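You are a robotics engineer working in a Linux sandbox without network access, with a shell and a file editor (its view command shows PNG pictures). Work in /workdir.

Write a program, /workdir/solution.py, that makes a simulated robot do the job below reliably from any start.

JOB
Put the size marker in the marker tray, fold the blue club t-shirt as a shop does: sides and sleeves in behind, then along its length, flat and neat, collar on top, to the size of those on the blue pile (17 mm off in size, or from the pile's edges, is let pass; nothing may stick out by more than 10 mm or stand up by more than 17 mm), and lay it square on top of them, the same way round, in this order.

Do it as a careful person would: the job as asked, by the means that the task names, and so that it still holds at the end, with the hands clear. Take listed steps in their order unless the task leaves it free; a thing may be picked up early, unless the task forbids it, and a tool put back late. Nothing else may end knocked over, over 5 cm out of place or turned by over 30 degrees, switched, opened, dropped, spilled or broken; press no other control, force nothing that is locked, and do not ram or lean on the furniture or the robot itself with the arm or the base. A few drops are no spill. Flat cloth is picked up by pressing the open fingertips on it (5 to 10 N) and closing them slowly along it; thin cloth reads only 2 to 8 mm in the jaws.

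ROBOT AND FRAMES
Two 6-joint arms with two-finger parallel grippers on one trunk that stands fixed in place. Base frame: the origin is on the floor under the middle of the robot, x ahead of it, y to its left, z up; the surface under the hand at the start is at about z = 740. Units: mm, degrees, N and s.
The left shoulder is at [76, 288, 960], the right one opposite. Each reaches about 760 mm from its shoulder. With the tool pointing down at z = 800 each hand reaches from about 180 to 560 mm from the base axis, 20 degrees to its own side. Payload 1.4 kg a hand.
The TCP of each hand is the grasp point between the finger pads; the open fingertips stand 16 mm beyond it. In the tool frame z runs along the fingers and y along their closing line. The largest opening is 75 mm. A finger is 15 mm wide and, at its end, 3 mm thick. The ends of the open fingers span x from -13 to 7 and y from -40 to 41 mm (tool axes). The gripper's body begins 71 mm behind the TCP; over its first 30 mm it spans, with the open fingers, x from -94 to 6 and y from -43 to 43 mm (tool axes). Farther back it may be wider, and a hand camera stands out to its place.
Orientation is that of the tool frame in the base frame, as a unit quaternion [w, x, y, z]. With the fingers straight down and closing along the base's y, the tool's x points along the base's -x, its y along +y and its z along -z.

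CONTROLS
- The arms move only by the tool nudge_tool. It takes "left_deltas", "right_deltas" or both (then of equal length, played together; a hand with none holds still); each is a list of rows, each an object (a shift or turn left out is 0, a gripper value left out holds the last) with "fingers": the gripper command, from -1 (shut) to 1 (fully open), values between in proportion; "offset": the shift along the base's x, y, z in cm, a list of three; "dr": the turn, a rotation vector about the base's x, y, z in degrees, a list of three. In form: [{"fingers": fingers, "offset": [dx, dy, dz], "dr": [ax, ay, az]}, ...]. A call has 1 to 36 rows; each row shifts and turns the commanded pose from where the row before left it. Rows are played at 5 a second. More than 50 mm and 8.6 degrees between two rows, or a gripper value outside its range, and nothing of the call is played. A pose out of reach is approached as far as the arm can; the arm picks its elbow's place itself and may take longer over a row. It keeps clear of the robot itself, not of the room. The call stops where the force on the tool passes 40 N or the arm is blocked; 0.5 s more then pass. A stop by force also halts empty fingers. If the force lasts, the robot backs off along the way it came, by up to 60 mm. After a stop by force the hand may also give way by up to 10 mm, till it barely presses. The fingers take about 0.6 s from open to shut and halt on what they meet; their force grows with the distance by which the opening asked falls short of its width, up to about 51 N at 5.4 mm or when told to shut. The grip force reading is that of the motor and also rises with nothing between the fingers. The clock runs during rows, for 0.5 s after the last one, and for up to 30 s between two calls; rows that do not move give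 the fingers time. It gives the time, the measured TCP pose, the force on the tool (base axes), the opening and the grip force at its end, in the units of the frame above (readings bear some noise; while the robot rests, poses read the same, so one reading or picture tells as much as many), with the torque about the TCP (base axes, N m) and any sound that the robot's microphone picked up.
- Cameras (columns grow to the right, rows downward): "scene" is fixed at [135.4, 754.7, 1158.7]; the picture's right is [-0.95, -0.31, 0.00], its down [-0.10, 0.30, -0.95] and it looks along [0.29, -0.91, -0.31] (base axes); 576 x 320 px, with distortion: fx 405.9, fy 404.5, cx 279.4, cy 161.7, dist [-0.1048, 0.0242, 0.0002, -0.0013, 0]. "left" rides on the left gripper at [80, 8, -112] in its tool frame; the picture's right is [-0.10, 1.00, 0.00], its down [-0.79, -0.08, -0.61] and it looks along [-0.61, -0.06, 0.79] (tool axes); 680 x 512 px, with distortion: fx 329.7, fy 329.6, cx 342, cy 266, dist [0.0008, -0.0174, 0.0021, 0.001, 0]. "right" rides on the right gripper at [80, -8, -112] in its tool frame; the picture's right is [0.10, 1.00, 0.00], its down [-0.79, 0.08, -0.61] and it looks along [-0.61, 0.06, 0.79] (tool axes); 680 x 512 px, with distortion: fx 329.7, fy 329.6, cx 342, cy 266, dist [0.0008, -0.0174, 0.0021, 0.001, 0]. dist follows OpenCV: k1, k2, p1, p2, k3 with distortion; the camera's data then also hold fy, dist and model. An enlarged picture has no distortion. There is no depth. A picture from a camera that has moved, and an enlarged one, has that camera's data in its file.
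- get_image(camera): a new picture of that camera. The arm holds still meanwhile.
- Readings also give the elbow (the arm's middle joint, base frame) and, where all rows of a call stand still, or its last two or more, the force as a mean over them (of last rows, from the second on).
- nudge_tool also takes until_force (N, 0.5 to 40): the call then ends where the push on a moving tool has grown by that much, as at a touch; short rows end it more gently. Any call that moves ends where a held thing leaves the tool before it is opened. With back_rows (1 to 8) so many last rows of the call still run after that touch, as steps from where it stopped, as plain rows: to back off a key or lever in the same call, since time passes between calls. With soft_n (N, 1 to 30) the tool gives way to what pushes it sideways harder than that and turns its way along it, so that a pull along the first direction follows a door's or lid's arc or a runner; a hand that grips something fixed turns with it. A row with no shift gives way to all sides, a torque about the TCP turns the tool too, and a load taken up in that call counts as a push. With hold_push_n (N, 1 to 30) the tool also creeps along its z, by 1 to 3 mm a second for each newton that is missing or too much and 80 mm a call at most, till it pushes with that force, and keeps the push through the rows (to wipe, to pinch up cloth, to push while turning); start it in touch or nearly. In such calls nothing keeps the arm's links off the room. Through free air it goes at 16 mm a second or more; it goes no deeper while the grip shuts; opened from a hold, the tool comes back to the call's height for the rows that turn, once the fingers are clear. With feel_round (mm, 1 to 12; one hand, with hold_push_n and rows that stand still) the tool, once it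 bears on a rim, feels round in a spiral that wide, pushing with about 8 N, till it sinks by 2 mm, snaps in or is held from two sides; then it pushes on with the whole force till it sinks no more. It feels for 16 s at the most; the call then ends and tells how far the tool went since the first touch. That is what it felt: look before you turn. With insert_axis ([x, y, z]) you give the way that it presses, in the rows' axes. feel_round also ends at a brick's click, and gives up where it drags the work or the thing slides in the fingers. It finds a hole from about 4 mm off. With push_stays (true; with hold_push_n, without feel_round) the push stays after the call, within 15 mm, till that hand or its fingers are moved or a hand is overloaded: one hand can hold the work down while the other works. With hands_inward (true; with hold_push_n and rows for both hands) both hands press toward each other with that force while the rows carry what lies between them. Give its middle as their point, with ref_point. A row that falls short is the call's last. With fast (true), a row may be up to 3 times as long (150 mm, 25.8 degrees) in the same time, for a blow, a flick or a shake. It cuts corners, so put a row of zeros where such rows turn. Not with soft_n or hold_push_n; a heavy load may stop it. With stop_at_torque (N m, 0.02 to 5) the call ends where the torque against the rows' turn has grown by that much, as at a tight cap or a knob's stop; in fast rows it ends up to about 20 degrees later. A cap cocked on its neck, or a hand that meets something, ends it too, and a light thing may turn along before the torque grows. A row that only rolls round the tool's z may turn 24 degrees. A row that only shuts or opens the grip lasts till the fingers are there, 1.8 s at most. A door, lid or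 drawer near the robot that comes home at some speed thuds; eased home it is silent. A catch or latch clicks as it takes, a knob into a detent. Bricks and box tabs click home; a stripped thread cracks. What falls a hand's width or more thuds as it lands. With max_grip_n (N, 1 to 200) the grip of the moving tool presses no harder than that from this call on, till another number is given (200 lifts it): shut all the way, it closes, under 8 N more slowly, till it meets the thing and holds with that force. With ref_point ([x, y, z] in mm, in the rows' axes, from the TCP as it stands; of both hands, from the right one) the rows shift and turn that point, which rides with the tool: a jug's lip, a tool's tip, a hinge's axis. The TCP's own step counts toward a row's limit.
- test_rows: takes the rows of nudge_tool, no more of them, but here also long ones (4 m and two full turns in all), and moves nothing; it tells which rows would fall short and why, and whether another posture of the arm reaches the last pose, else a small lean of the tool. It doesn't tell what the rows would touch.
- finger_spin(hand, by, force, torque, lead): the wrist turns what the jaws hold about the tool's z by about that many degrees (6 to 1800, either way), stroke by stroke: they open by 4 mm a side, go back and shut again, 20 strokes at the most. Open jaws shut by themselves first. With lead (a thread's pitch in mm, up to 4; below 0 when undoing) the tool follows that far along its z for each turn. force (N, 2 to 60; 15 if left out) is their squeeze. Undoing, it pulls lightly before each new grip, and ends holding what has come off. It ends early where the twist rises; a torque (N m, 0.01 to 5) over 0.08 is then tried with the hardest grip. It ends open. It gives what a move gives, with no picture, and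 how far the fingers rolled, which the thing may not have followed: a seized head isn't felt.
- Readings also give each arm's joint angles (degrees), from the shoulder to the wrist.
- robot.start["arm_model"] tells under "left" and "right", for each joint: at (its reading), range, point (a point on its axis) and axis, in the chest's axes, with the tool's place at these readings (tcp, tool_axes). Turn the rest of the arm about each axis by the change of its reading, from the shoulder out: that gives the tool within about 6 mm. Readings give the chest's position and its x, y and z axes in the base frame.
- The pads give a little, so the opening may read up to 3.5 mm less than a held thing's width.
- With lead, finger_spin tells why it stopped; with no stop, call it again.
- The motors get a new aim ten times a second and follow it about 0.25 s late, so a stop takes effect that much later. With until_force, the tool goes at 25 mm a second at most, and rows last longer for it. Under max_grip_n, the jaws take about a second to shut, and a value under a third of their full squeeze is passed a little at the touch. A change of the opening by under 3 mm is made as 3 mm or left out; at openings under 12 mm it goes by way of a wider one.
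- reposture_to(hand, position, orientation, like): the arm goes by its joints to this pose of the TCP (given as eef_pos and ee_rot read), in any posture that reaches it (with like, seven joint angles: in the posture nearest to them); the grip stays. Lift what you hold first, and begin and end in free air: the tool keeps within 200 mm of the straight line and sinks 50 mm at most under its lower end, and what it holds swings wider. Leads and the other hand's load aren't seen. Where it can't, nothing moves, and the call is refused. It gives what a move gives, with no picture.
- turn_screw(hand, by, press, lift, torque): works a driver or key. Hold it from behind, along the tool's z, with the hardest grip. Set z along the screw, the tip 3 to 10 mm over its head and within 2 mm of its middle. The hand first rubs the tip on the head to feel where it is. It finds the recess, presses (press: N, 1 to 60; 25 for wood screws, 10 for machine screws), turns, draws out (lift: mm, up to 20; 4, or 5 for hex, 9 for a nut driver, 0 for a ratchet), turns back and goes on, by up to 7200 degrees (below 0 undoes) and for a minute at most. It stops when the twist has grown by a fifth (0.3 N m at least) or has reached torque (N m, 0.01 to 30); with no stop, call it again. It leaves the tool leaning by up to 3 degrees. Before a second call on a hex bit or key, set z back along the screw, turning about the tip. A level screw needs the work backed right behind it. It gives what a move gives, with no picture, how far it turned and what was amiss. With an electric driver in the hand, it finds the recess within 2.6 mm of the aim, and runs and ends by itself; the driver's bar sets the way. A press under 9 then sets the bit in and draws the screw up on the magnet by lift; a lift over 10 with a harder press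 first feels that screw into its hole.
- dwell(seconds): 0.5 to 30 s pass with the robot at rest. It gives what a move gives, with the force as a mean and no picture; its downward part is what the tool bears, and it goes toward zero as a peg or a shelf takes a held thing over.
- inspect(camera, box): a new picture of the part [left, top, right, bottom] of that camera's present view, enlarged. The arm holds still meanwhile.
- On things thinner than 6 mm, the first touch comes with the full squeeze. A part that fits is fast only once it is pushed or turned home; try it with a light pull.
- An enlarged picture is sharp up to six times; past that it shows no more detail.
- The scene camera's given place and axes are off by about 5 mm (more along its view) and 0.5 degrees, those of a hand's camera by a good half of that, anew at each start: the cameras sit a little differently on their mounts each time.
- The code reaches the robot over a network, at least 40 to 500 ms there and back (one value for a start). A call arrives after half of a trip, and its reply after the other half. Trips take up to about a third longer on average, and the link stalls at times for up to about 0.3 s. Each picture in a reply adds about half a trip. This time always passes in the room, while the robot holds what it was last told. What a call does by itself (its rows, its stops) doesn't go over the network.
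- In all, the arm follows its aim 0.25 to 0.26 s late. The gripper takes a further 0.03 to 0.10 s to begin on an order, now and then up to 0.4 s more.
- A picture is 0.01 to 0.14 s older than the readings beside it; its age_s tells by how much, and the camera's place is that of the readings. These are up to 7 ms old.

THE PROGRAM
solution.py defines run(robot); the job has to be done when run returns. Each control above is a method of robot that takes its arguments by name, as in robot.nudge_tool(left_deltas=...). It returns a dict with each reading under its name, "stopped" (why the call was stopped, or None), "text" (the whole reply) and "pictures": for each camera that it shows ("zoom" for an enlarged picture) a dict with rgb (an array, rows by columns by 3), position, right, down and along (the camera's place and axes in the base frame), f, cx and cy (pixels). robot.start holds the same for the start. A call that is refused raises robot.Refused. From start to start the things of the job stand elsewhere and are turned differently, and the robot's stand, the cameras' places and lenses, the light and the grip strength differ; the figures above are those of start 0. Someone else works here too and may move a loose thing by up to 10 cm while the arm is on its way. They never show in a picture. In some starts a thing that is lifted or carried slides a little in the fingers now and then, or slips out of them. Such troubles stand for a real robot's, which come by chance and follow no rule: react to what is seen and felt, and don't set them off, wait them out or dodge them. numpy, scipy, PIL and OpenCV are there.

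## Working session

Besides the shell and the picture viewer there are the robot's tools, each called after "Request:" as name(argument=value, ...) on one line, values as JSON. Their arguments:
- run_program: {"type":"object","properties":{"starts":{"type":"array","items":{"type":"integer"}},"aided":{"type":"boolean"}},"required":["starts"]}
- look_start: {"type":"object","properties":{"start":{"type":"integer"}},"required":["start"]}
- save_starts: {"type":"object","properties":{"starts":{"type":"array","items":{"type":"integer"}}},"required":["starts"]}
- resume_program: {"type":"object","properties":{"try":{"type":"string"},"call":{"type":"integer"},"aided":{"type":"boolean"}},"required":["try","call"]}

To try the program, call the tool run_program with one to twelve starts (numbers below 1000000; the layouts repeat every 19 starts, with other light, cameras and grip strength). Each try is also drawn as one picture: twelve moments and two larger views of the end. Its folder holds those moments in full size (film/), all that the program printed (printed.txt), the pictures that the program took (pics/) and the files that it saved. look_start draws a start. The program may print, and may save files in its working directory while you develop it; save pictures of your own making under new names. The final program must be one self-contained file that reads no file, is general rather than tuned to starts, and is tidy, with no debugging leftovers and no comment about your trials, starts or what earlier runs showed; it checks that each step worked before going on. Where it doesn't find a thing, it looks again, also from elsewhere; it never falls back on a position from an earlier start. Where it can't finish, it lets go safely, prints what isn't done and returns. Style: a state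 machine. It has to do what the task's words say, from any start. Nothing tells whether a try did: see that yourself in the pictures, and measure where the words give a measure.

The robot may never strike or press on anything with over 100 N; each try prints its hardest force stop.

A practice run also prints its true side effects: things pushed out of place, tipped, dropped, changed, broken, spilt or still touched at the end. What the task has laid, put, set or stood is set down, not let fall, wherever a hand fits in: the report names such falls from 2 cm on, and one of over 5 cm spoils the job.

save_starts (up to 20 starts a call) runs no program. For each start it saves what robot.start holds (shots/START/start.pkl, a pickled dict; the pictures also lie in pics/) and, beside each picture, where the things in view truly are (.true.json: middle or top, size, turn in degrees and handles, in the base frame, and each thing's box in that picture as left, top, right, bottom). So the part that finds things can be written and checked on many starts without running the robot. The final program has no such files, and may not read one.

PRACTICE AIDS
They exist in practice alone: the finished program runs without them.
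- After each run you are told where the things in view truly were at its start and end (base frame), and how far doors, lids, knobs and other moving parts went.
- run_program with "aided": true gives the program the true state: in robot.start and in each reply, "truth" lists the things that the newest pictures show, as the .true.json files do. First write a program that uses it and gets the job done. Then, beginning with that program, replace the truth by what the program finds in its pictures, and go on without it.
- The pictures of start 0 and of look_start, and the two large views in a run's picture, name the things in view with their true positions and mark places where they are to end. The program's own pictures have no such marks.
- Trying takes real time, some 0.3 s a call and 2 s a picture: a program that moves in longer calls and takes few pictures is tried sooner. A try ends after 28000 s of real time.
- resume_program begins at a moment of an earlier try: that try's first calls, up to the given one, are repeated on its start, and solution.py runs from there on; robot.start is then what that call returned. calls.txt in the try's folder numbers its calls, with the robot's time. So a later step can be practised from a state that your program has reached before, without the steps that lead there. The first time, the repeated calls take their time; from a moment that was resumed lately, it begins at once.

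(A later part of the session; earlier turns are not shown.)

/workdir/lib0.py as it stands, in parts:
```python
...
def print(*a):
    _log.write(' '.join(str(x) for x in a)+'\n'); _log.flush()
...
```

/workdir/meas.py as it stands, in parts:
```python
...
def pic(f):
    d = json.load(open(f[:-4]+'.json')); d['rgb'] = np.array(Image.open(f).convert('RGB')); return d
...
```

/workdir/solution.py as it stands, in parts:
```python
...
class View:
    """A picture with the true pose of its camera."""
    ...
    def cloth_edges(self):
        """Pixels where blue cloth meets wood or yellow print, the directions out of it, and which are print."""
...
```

Request:
run_program(starts=[212,213,214,215,216,217,218,219,220,221,222,225])

```text
start 212: the program ran to its end; ended at 304 s after 145 calls; force stops 0; side effects: none; picture: runs/043_start212/film.png
truly, at the start (base frame, mm): size marker middle [292.0, -254.0, 812.0], turned -92.0 degrees; tray top [555.0, -325.0, 744.0], turned -90.0 degrees; blue club t-shirt middle [484.0, 123.0, 742.0], its own corners (two of the hem, then the upper outer ends) [[275.0, 317.0, 742.0], [234.0, -13.0, 742.0], [566.0, -142.0, 743.0], [629.0, 359.0, 743.0]], the middle of its top edge [685.0, 98.0, 742.0], 100% lying open; folded club t-shirt middle [337.0, -256.0, 792.0], turned -92.0 degrees; folded club t-shirt middle [343.0, -252.0, 771.0], turned -90.0 degrees; folded club t-shirt middle [337.0, -260.0, 750.0], turned -93.0 degrees; marker tray middle [555.0, -325.0, 748.0], turned -90.0 degrees
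truly, at the end (base frame, mm): size marker middle [560.0, -326.0, 754.0], turned -179.0 degrees; tray top [555.0, -325.0, 744.0], turned -90.0 degrees; blue club t-shirt middle [323.0, -252.0, 818.0], its own corners (two of the hem, then the upper outer ends) [[404.0, -222.0, 812.0], [406.0, -277.0, 810.0], [366.0, -198.0, 821.0], [387.0, -240.0, 808.0]], the middle of its top edge [444.0, -268.0, 804.0], 28% lying open; folded club t-shirt middle [339.0, -256.0, 792.0], turned -92.0 degrees; folded club t-shirt middle [344.0, -252.0, 771.0], turned -90.0 degrees; folded club t-shirt middle [338.0, -260.0, 750.0], turned -93.0 degrees; marker tray middle [555.0, -325.0, 748.0], turned -90.0 degrees
Done.

start 213: the program ran to its end; ended at 348 s after 149 calls; force stops 0; side effects: none; picture: runs/043_start213/film.png
truly, at the start (base frame, mm): size marker middle [328.0, -300.0, 812.0], turned -87.0 degrees; tray top [605.0, -375.0, 744.0], turned -90.0 degrees; blue club t-shirt middle [513.0, 96.0, 742.0], its own corners (two of the hem, then the upper outer ends) [[259.0, 225.0, 742.0], [309.0, -104.0, 742.0], [665.0, -136.0, 743.0], [588.0, 363.0, 743.0]], the middle of its top edge [714.0, 126.0, 742.0], 100% lying open; folded club t-shirt middle [373.0, -299.0, 792.0], turned -87.0 degrees; folded club t-shirt middle [381.0, -291.0, 771.0], turned -86.0 degrees; folded club t-shirt middle [376.0, -300.0, 750.0], turned -89.0 degrees; marker tray middle [605.0, -375.0, 748.0], turned -90.0 degrees
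truly, at the end (base frame, mm): size marker middle [607.0, -377.0, 754.0], turned 1.0 degrees; tray top [605.0, -375.0, 744.0], turned -90.0 degrees; blue club t-shirt middle [360.0, -295.0, 817.0], its own corners (two of the hem, then the upper outer ends) [[449.0, -240.0, 809.0], [432.0, -316.0, 817.0], [413.0, -226.0, 824.0], [448.0, -287.0, 805.0]], the middle of its top edge [479.0, -304.0, 804.0], 28% lying open; folded club t-shirt middle [374.0, -299.0, 792.0], turned -87.0 degrees; folded club t-shirt middle [382.0, -291.0, 771.0], turned -86.0 degrees; folded club t-shirt middle [377.0, -300.0, 750.0], turned -89.0 degrees
Done.

start 214: the program ran to its end; ended at 343 s after 159 calls; force stops 0; side effects: none; picture: runs/043_start214/film.png
truly, at the start (base frame, mm): size marker middle [255.0, -299.0, 812.0], turned -87.0 degrees; tray top [505.0, -275.0, 744.0], turned -90.0 degrees; blue club t-shirt middle [429.0, 168.0, 742.0], its own corners (two of the hem, then the upper outer ends) [[202.0, 340.0, 742.0], [194.0, 7.0, 742.0], [538.0, -87.0, 743.0], [550.0, 417.0, 743.0]], the middle of its top edge [632.0, 163.0, 742.0], 100% lying open; folded club t-shirt middle [300.0, -297.0, 792.0], turned -87.0 degrees; folded club t-shirt middle [307.0, -289.0, 771.0], turned -86.0 degrees; folded club t-shirt middle [302.0, -297.0, 750.0], turned -88.0 degrees; marker tray middle [505.0, -275.0, 748.0], turned -90.0 degrees
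truly, at the end (base frame, mm): size marker middle [507.0, -279.0, 754.0], turned 0.0 degrees; tray top [505.0, -275.0, 744.0], turned -90.0 degrees; blue club t-shirt middle [312.0, -310.0, 816.0], its own corners (two of the hem, then the upper outer ends) [[399.0, -257.0, 807.0], [403.0, -340.0, 808.0], [347.0, -244.0, 819.0], [371.0, -299.0, 809.0]], the middle of its top edge [434.0, -313.0, 804.0], 27% lying open; folded club t-shirt middle [321.0, -307.0, 792.0], turned -85.0 degrees; folded club t-shirt middle [328.0, -299.0, 771.0], turned -85.0 degrees; folded club t-shirt middle [322.0, -300.0, 750.0], turned -86.0 degrees; marker tray middle [505.0, -275.0, 748.0], turned -90.0 degrees
Done.

start 215: the program ran to its end; ended at 367 s after 183 calls; force stops 0; side effects: none; picture: runs/043_start215/film.png
truly, at the start (base frame, mm): size marker middle [256.0, -283.0, 812.0], turned -97.0 degrees; tray top [505.0, -275.0, 744.0], turned -90.0 degrees; blue club t-shirt middle [464.0, 171.0, 742.0], its own corners (two of the hem, then the upper outer ends) [[187.0, 241.0, 742.0], [309.0, -69.0, 742.0], [663.0, -22.0, 743.0], [478.0, 448.0, 743.0]], the middle of its top edge [653.0, 245.0, 742.0], 100% lying open; folded club t-shirt middle [301.0, -289.0, 792.0], turned -97.0 degrees; folded club t-shirt middle [307.0, -290.0, 771.0], turned -96.0 degrees; folded club t-shirt middle [301.0, -297.0, 750.0], turned -98.0 degrees; marker tray middle [505.0, -275.0, 748.0], turned -90.0 degrees
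truly, at the end (base frame, mm): size marker middle [512.0, -278.0, 754.0], turned -180.0 degrees; tray top [505.0, -275.0, 744.0], turned -90.0 degrees; blue club t-shirt middle [288.0, -294.0, 816.0], its own corners (two of the hem, then the upper outer ends) [[387.0, -252.0, 808.0], [356.0, -322.0, 810.0], [354.0, -253.0, 821.0], [349.0, -291.0, 810.0]], the middle of its top edge [409.0, -312.0, 804.0], 28% lying open; folded club t-shirt middle [302.0, -293.0, 792.0], turned -99.0 degrees; folded club t-shirt middle [310.0, -300.0, 771.0], turned -98.0 degrees; folded club t-shirt middle [303.0, -302.0, 750.0], turned -99.0 degrees; marker tray middle [505.0, -275.0, 748.0], turned -90.0 degrees
The shirt reaches 59 mm over the pile's edge.
Not done: fold the shirt; lay it on the pile

start 216: the program ran to its end; ended at 291 s after 144 calls; force stops 0; side effects: none; picture: runs/043_start216/film.png
truly, at the start (base frame, mm): size marker middle [295.0, -206.0, 812.0], turned -95.0 degrees; tray top [555.0, -325.0, 744.0], turned -90.0 degrees; blue club t-shirt middle [477.0, 132.0, 742.0], its own corners (two of the hem, then the upper outer ends) [[234.0, 281.0, 742.0], [259.0, -51.0, 742.0], [610.0, -111.0, 743.0], [573.0, 393.0, 743.0]], the middle of its top edge [679.0, 148.0, 742.0], 100% lying open; folded club t-shirt middle [340.0, -211.0, 792.0], turned -95.0 degrees; folded club t-shirt middle [346.0, -209.0, 771.0], turned -94.0 degrees; folded club t-shirt middle [340.0, -217.0, 750.0], turned -96.0 degrees; marker tray middle [555.0, -325.0, 748.0], turned -90.0 degrees
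truly, at the end (base frame, mm): size marker middle [560.0, -325.0, 754.0], turned 180.0 degrees; tray top [555.0, -325.0, 744.0], turned -90.0 degrees; blue club t-shirt middle [326.0, -205.0, 816.0], its own corners (two of the hem, then the upper outer ends) [[418.0, -175.0, 812.0], [419.0, -266.0, 809.0], [366.0, -142.0, 820.0], [388.0, -201.0, 809.0]], the middle of its top edge [443.0, -222.0, 804.0], 28% lying open; folded club t-shirt middle [342.0, -211.0, 792.0], turned -95.0 degrees; folded club t-shirt middle [347.0, -209.0, 771.0], turned -94.0 degrees; folded club t-shirt middle [340.0, -217.0, 750.0], turned -96.0 degrees; marker tray middle [555.0, -325.0, 748.0], turned -90.0 degrees
Done.

start 217: the program ran to its end; ended at 343 s after 214 calls; force stops 0; side effects: none; picture: runs/043_start217/film.png
truly, at the start (base frame, mm): size marker middle [279.0, -558.0, 812.0], turned -90.0 degrees; tray top [555.0, -525.0, 744.0], turned -90.0 degrees; blue club t-shirt middle [437.0, -112.0, 742.0], its own corners (two of the hem, then the upper outer ends) [[184.0, 19.0, 742.0], [232.0, -310.0, 742.0], [587.0, -345.0, 743.0], [514.0, 154.0, 743.0]], the middle of its top edge [638.0, -83.0, 742.0], 100% lying open; folded club t-shirt middle [324.0, -560.0, 792.0], turned -90.0 degrees; folded club t-shirt middle [332.0, -554.0, 771.0], turned -89.0 degrees; folded club t-shirt middle [324.0, -562.0, 750.0], turned -92.0 degrees
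truly, at the end (base frame, mm): size marker middle [279.0, -558.0, 812.0], turned -90.0 degrees; tray top [555.0, -525.0, 744.0], turned -90.0 degrees; blue club t-shirt middle [437.0, -112.0, 742.0], its own corners (two of the hem, then the upper outer ends) [[184.0, 19.0, 742.0], [232.0, -310.0, 742.0], [587.0, -345.0, 743.0], [514.0, 154.0, 743.0]], the middle of its top edge [638.0, -83.0, 742.0], 100% lying open; folded club t-shirt middle [324.0, -560.0, 792.0], turned -90.0 degrees; folded club t-shirt middle [332.0, -554.0, 771.0], turned -89.0 degrees; folded club t-shirt middle [324.0, -562.0, 750.0], turned -92.0 degrees
survey: too few pictures show the shirt lying flat
survey: too few pictures show the shirt lying flat
survey: too few pictures show the shirt lying flat
survey: too few pictures show the shirt lying flat
survey: too few pictures show the shirt lying flat
Giving up at the step survey
Not done: put the size marker in its tray; fold the shirt; lay it on the pile

start 218: the program ran to its end; ended at 343 s after 145 calls; force stops 0; side effects: none; picture: runs/043_start218/film.png
truly, at the start (base frame, mm): size marker middle [297.0, -262.0, 812.0], turned -86.0 degrees; tray top [555.0, -325.0, 744.0], turned -90.0 degrees; blue club t-shirt middle [500.0, 104.0, 742.0], its own corners (two of the hem, then the upper outer ends) [[292.0, 299.0, 742.0], [249.0, -31.0, 742.0], [581.0, -161.0, 743.0], [647.0, 339.0, 743.0]], the middle of its top edge [701.0, 78.0, 742.0], 100% lying open; folded club t-shirt middle [342.0, -259.0, 792.0], turned -85.0 degrees; folded club t-shirt middle [349.0, -250.0, 771.0], turned -84.0 degrees; folded club t-shirt middle [344.0, -258.0, 750.0], turned -87.0 degrees; marker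 tray middle [555.0, -325.0, 748.0], turned -90.0 degrees
truly, at the end (base frame, mm): size marker middle [559.0, -325.0, 754.0], turned 1.0 degrees; tray top [555.0, -325.0, 744.0], turned -90.0 degrees; blue club t-shirt middle [330.0, -264.0, 816.0], its own corners (two of the hem, then the upper outer ends) [[415.0, -225.0, 815.0], [433.0, -315.0, 810.0], [367.0, -198.0, 820.0], [391.0, -258.0, 807.0]], the middle of its top edge [446.0, -275.0, 804.0], 28% lying open; folded club t-shirt middle [343.0, -259.0, 792.0], turned -85.0 degrees; folded club t-shirt middle [350.0, -250.0, 771.0], turned -84.0 degrees; folded club t-shirt middle [345.0, -258.0, 750.0], turned -87.0 degrees; marker tray middle [555.0, -325.0, 748.0], turned -90.0 degrees
Done.

start 219: the program ran to its end; ended at 331 s after 161 calls; force stops 0; side effects: none; picture: runs/043_start219/film.png
truly, at the start (base frame, mm): size marker middle [303.0, -291.0, 812.0], turned -96.0 degrees; tray top [555.0, -325.0, 744.0], turned -90.0 degrees; blue club t-shirt middle [466.0, 71.0, 742.0], its own corners (two of the hem, then the upper outer ends) [[220.0, 215.0, 742.0], [252.0, -116.0, 742.0], [604.0, -169.0, 743.0], [556.0, 334.0, 743.0]], the middle of its top edge [668.0, 91.0, 742.0], 100% lying open; folded club t-shirt middle [348.0, -297.0, 792.0], turned -96.0 degrees; folded club t-shirt middle [354.0, -296.0, 771.0], turned -95.0 degrees; folded club t-shirt middle [347.0, -304.0, 750.0], turned -98.0 degrees; marker tray middle [555.0, -325.0, 748.0], turned -90.0 degrees
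truly, at the end (base frame, mm): size marker middle [559.0, -327.0, 754.0], turned 0.0 degrees; tray top [555.0, -325.0, 744.0], turned -90.0 degrees; blue club t-shirt middle [321.0, -303.0, 817.0], its own corners (two of the hem, then the upper outer ends) [[412.0, -274.0, 808.0], [391.0, -347.0, 809.0], [387.0, -250.0, 822.0], [389.0, -302.0, 807.0]], the middle of its top edge [439.0, -330.0, 804.0], 28% lying open; folded club t-shirt middle [335.0, -307.0, 792.0], turned -98.0 degrees; folded club t-shirt middle [341.0, -310.0, 771.0], turned -97.0 degrees; folded club t-shirt middle [335.0, -310.0, 750.0], turned -98.0 degrees; marker tray middle [555.0, -325.0, 748.0], turned -90.0 degrees
Done.

start 220: the program ran to its end; ended at 324 s after 159 calls; force stops 0; side effects: none; picture: runs/043_start220/film.png
truly, at the start (base frame, mm): size marker middle [300.0, -309.0, 812.0], turned -80.0 degrees; tray top [555.0, -325.0, 744.0], turned -90.0 degrees; blue club t-shirt middle [479.0, 115.0, 742.0], its own corners (two of the hem, then the upper outer ends) [[204.0, 192.0, 742.0], [319.0, -121.0, 742.0], [673.0, -83.0, 743.0], [500.0, 391.0, 743.0]], the middle of its top edge [669.0, 185.0, 742.0], 100% lying open; folded club t-shirt middle [345.0, -302.0, 792.0], turned -80.0 degrees; folded club t-shirt middle [351.0, -291.0, 771.0], turned -79.0 degrees; folded club t-shirt middle [347.0, -298.0, 750.0], turned -82.0 degrees; marker tray middle [555.0, -325.0, 748.0], turned -90.0 degrees
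truly, at the end (base frame, mm): size marker middle [560.0, -326.0, 754.0], turned -1.0 degrees; tray top [555.0, -325.0, 744.0], turned -90.0 degrees; blue club t-shirt middle [325.0, -316.0, 815.0], its own corners (two of the hem, then the upper outer ends) [[411.0, -273.0, 810.0], [400.0, -339.0, 817.0], [371.0, -262.0, 816.0], [401.0, -328.0, 811.0]], the middle of its top edge [445.0, -312.0, 804.0], 30% lying open; folded club t-shirt middle [342.0, -311.0, 792.0], turned -81.0 degrees; folded club t-shirt middle [348.0, -301.0, 771.0], turned -80.0 degrees; folded club t-shirt middle [344.0, -302.0, 750.0], turned -81.0 degrees; marker tray middle [555.0, -325.0, 748.0], turned -90.0 degrees
Done.

start 221: the program ran to its end; ended at 337 s after 161 calls; force stops 0; side effects: none; picture: runs/043_start221/film.png
truly, at the start (base frame, mm): size marker middle [303.0, -279.0, 812.0], turned -105.0 degrees; tray top [555.0, -325.0, 744.0], turned -90.0 degrees; blue club t-shirt middle [525.0, 110.0, 742.0], its own corners (two of the hem, then the upper outer ends) [[274.0, 245.0, 742.0], [317.0, -85.0, 742.0], [672.0, -125.0, 743.0], [605.0, 375.0, 743.0]], the middle of its top edge [726.0, 136.0, 742.0], 100% lying open; folded club t-shirt middle [346.0, -291.0, 792.0], turned -105.0 degrees; folded club t-shirt middle [352.0, -293.0, 771.0], turned -104.0 degrees; folded club t-shirt middle [344.0, -295.0, 750.0], turned -106.0 degrees; marker tray middle [555.0, -325.0, 748.0], turned -90.0 degrees
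truly, at the end (base frame, mm): size marker middle [558.0, -325.0, 754.0], turned 179.0 degrees; tray top [555.0, -325.0, 744.0], turned -90.0 degrees; blue club t-shirt middle [320.0, -292.0, 814.0], its own corners (two of the hem, then the upper outer ends) [[420.0, -269.0, 809.0], [387.0, -358.0, 807.0], [391.0, -256.0, 818.0], [391.0, -319.0, 807.0]], the middle of its top edge [430.0, -332.0, 804.0], 30% lying open; folded club t-shirt middle [330.0, -297.0, 792.0], turned -107.0 degrees; folded club t-shirt middle [335.0, -299.0, 771.0], turned -106.0 degrees; folded club t-shirt middle [329.0, -297.0, 750.0], turned -107.0 degrees; marker tray middle [555.0, -325.0, 748.0], turned -90.0 degrees
Done.

start 222: the program ran to its end; ended at 314 s after 157 calls; force stops 0; side effects: none; picture: runs/043_start222/film.png
truly, at the start (base frame, mm): size marker middle [251.0, -256.0, 812.0], turned -90.0 degrees; tray top [505.0, -325.0, 744.0], turned -90.0 degrees; blue club t-shirt middle [451.0, 65.0, 742.0], its own corners (two of the hem, then the upper outer ends) [[208.0, 215.0, 742.0], [232.0, -117.0, 742.0], [583.0, -178.0, 743.0], [548.0, 325.0, 743.0]], the middle of its top edge [653.0, 80.0, 742.0], 100% lying open; folded club t-shirt middle [296.0, -257.0, 792.0], turned -90.0 degrees; folded club t-shirt middle [304.0, -251.0, 771.0], turned -89.0 degrees; folded club t-shirt middle [296.0, -260.0, 750.0], turned -91.0 degrees; marker tray middle [505.0, -325.0, 748.0], turned -90.0 degrees
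truly, at the end (base frame, mm): size marker middle [512.0, -326.0, 754.0], turned -179.0 degrees; tray top [505.0, -325.0, 744.0], turned -90.0 degrees; blue club t-shirt middle [289.0, -256.0, 817.0], its own corners (two of the hem, then the upper outer ends) [[366.0, -238.0, 815.0], [373.0, -282.0, 812.0], [330.0, -188.0, 826.0], [350.0, -242.0, 808.0]], the middle of its top edge [410.0, -268.0, 804.0], 27% lying open; folded club t-shirt middle [301.0, -258.0, 792.0], turned -89.0 degrees; folded club t-shirt middle [306.0, -251.0, 771.0], turned -88.0 degrees; folded club t-shirt middle [298.0, -260.0, 750.0], turned -91.0 degrees; marker tray middle [505.0, -325.0, 748.0], turned -90.0 degrees
Done.

start 225: the program ran to its end; ended at 326 s after 160 calls; force stops 0; side effects: none; picture: runs/043_start225/film.png
truly, at the start (base frame, mm): size marker middle [274.0, -232.0, 812.0], turned -90.0 degrees; tray top [555.0, -275.0, 744.0], turned -90.0 degrees; blue club t-shirt middle [478.0, 165.0, 742.0], its own corners (two of the hem, then the upper outer ends) [[245.0, 329.0, 742.0], [248.0, -4.0, 742.0], [595.0, -86.0, 743.0], [590.0, 418.0, 743.0]], the middle of its top edge [681.0, 167.0, 742.0], 100% lying open; folded club t-shirt middle [319.0, -234.0, 792.0], turned -90.0 degrees; folded club t-shirt middle [327.0, -228.0, 771.0], turned -89.0 degrees; folded club t-shirt middle [319.0, -237.0, 750.0], turned -92.0 degrees; marker tray middle [555.0, -275.0, 748.0], turned -90.0 degrees
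truly, at the end (base frame, mm): size marker middle [558.0, -275.0, 754.0], turned -180.0 degrees; tray top [555.0, -275.0, 744.0], turned -90.0 degrees; blue club t-shirt middle [299.0, -241.0, 816.0], its own corners (two of the hem, then the upper outer ends) [[389.0, -190.0, 812.0], [387.0, -287.0, 807.0], [340.0, -176.0, 823.0], [361.0, -236.0, 808.0]], the middle of its top edge [417.0, -261.0, 804.0], 28% lying open; folded club t-shirt middle [313.0, -244.0, 792.0], turned -92.0 degrees; folded club t-shirt middle [319.0, -240.0, 771.0], turned -91.0 degrees; folded club t-shirt middle [314.0, -242.0, 750.0], turned -92.0 degrees; marker tray middle [555.0, -275.0, 748.0], turned -90.0 degrees
Done.
```

```bash
cd /workdir; cp solution.py keep/solution_043.py; python3 meas.py 043; cp tmp/a.png tmp/b.png; python3 - <<'E'
import cv2,numpy as np,json,glob
exec(open('/workdir/t27.py').read().split('def marker_views')[0])
fs=sorted(f for f in glob.glob('runs/043_start217/pics/*.png') if f.endswith(('left.png','right.png')))[2:16]
T=[]
for f in [fs[i] for i in (0,1,2,4,8,9,10,13)]:
    v=View(pic(f)); a=np.ascontiguousarray(v.rgb[...,::-1]); P,N,pr=v.cloth_edges()
    for p in P: cv2.circle(a,(int(p[0]),int(p[1])),2,(0,0,255),-1)
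    raw=cv2.GaussianBlur(v.rgb.astype(np.float32),(0,0),.8); b=(raw[...,2]-raw[...,0])/(raw[...,2]+raw[...,0]+12)
    print(f[-14:],len(P),'shift',round(float((v.blueness-b).mean()),3),'pct',np.percentile(b,[5,25,50,75,95]))
    T.append(cv2.resize(a,(400,301),interpolation=cv2.INTER_AREA))
cv2.imwrite('tmp/a.png',np.vstack([np.hstack(T[i:i+4]) for i in (0,4)]))
E
```

```text
 212 L  89  88  88  90  88 R  87  87  87  88  89 W 177 175 175 178 176 far 120 | Done.
 213 L  82  86  98 106  91 R  83  85  89  92   . W 166 171 187 199   . far 118 | Done.
 214 L  88  86  85  90  90 R  87  88  91  94  96 W 174 174 176 184 186 far 126 | Done.
 215 L  85  88  92  96  93 R   .  92   .   . 108 W   . 180   .   . 201 far 120 | The shirt reaches 59 mm over the pile's edge. / Not done: fold the shirt; lay it on the pile
 216 L  90  91  93  99  92 R  88  87  91  92  88 W 177 178 184 191 180 far 119 | Done.
/workdir/runs/043_start217 NOT MEASURED StopIteration() survey: too few pictures show the shirt lying flat
survey: too few pictures show the shirt lying flat
survey: too few pictures show the shirt lying flat
survey: too few pictures show the shirt lying flat
survey: too few pictures show the shirt lying flat
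Giving up at the step survey
Not done: put th
 218 L  87  85  85  86  86 R  89  90  96 102 104 W 175 175 181 188 190 far 119 | Done.
 219 L  91  93  96  97  93 R  86  87  90  92  94 W 177 180 186 190 187 far 122 | Done.
 220 L  88  89  93  99  97 R  90  95  98 102   . W 179 184 191 201   . far 116 | Done.
 221 L  86  94 103 106 101 R  92  94  98  95  96 W 179 188 200 201 197 far 123 | Done.
 222 L  84  82  85  90  90 R  86  91  91  91   . W 170 173 176 182   . far 118 | Done.
 225 L  91  92  93  98  96 R  89  88  92  93  95 W 180 180 185 192 191 far 120 | Done.
s/001_left.png 532 shift 0.028 pct [-0.28 -0.25 -0.09  0.06  0.34]
/002_right.png 519 shift -0.063 pct [-0.18 -0.03 -0.    0.03  0.37]
s/008_left.png 436 shift 0.04 pct [-0.28 -0.17 -0.13  0.3   0.35]
s/016_left.png 606 shift 0.036 pct [-0.28 -0.19 -0.1   0.28  0.34]
/033_right.png 129 shift -0.052 pct [-0.18 -0.02 -0.01  0.02  0.09]
/037_right.png 136 shift -0.053 pct [-0.18 -0.02 -0.01  0.02  0.1 ]
/041_right.png 135 shift -0.054 pct [-0.18 -0.02 -0.01  0.02  0.1 ]
/052_right.png 133 shift -0.053 pct [-0.18 -0.02 -0.01  0.02  0.1 ]
```

View /workdir/tmp/b.png

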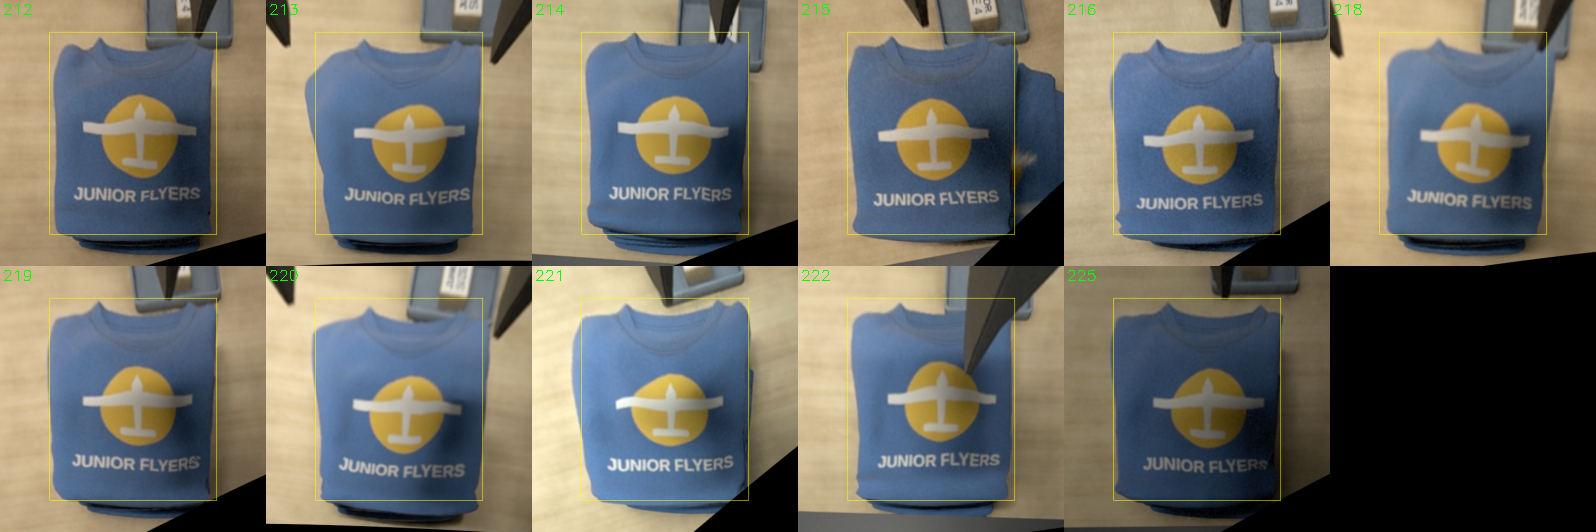

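View /workdir/tmp/a.png

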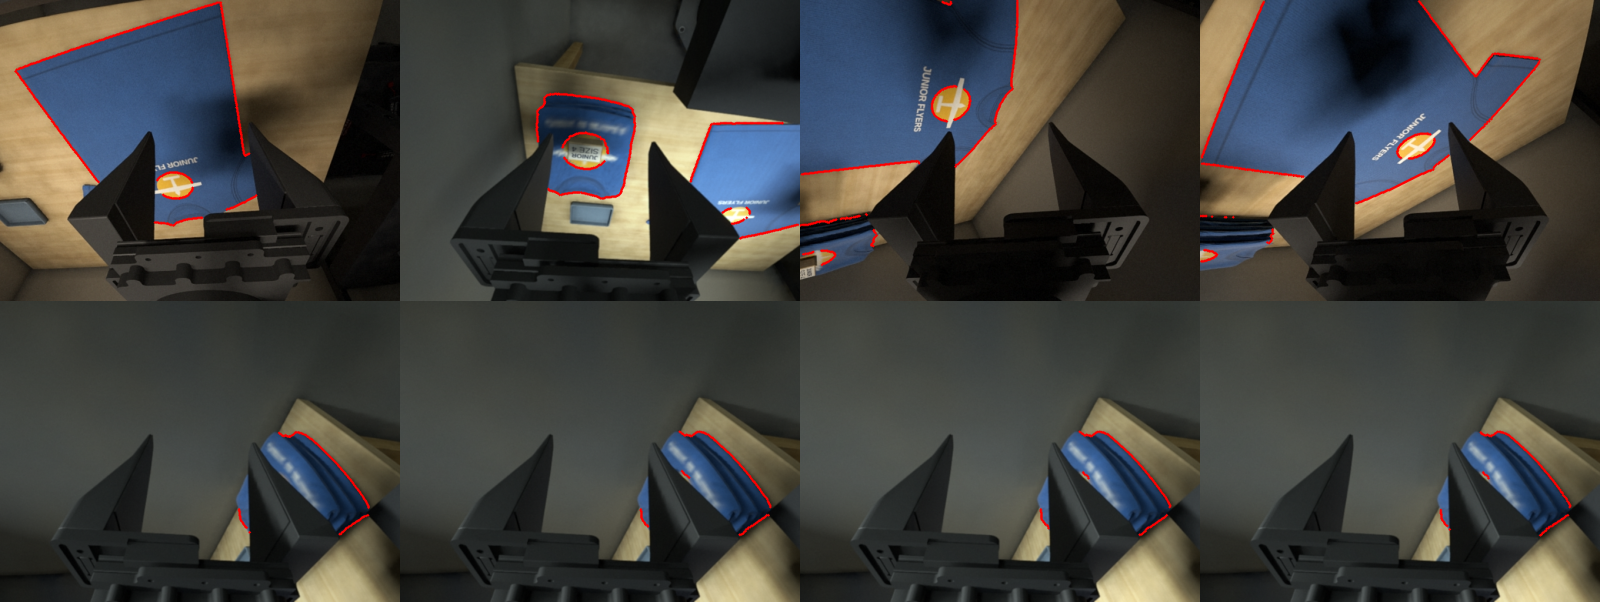

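```bash
cd /workdir && ls && ls runs 2>/dev/null | tail -30
```

```text
build.sh
cal1.py
cal2.py
cal3.py
cal4.py
cal5.py
core.py
crop.py
dev.py
dev2.py
devkit.py
dry.py
dry_patch.py
e1.py
e10.py
e11.py
e12.py
e13.py
e14.py
e15.py
e16.py
e17.py
e18.py
e19.py
e2.py
e20.py
e21.py
e22.py
e23.py
e24.py
e25.py
e26.py
e27.py
e3.py
e4.py
e5.py
e6.py
e7.py
e8.py
e9.py
ed.py
fake.py
keep
kin.py
lib0.py
m1_base.py
m2_vision.py
m3_rig.py
m4_job.py
main.py
meas.py
mk.sh
multi.py
ops1.py
ops10.py
ops11.py
ops2.py
ops3.py
ops4.py
ops5.py
ops6.py
ops7.py
ops8.py
ops9.py
outline.py
part2.py
pics
res.py
res2.py
runs
sheet.py
shots
show.sh
sm.py
solution.py
start0
strips.py
t1.py
t10.py
t11.py
t12.py
t13.py
t14.py
t15.py
t2.py
t20.py
t21.py
t22.py
t23.py
t24.py
t25.py
t26.py
t27.py
t28.py
t29.py
t3.py
t30.py
t31.py
t32.py
t33.py
t34.py
t35.py
t4.py
t5.py
t6.py
t7.py
t8.py
t9.py
tips.py
tmp
v1.py
v2.py
v3.py
v4.py
v5.py
v6.py
vis.py
038_start166
038_start168
038_start177
039_start200
039_start201
039_start202
039_start203
039_start204
039_start205
039_start206
039_start207
039_start208
039_start209
039_start210
039_start211
040_start206
041_start206
042_start206
043_start212
043_start213
043_start214
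043_start215
043_start216
043_start217
043_start218
043_start219
043_start220
043_start221
043_start222
043_start225
```

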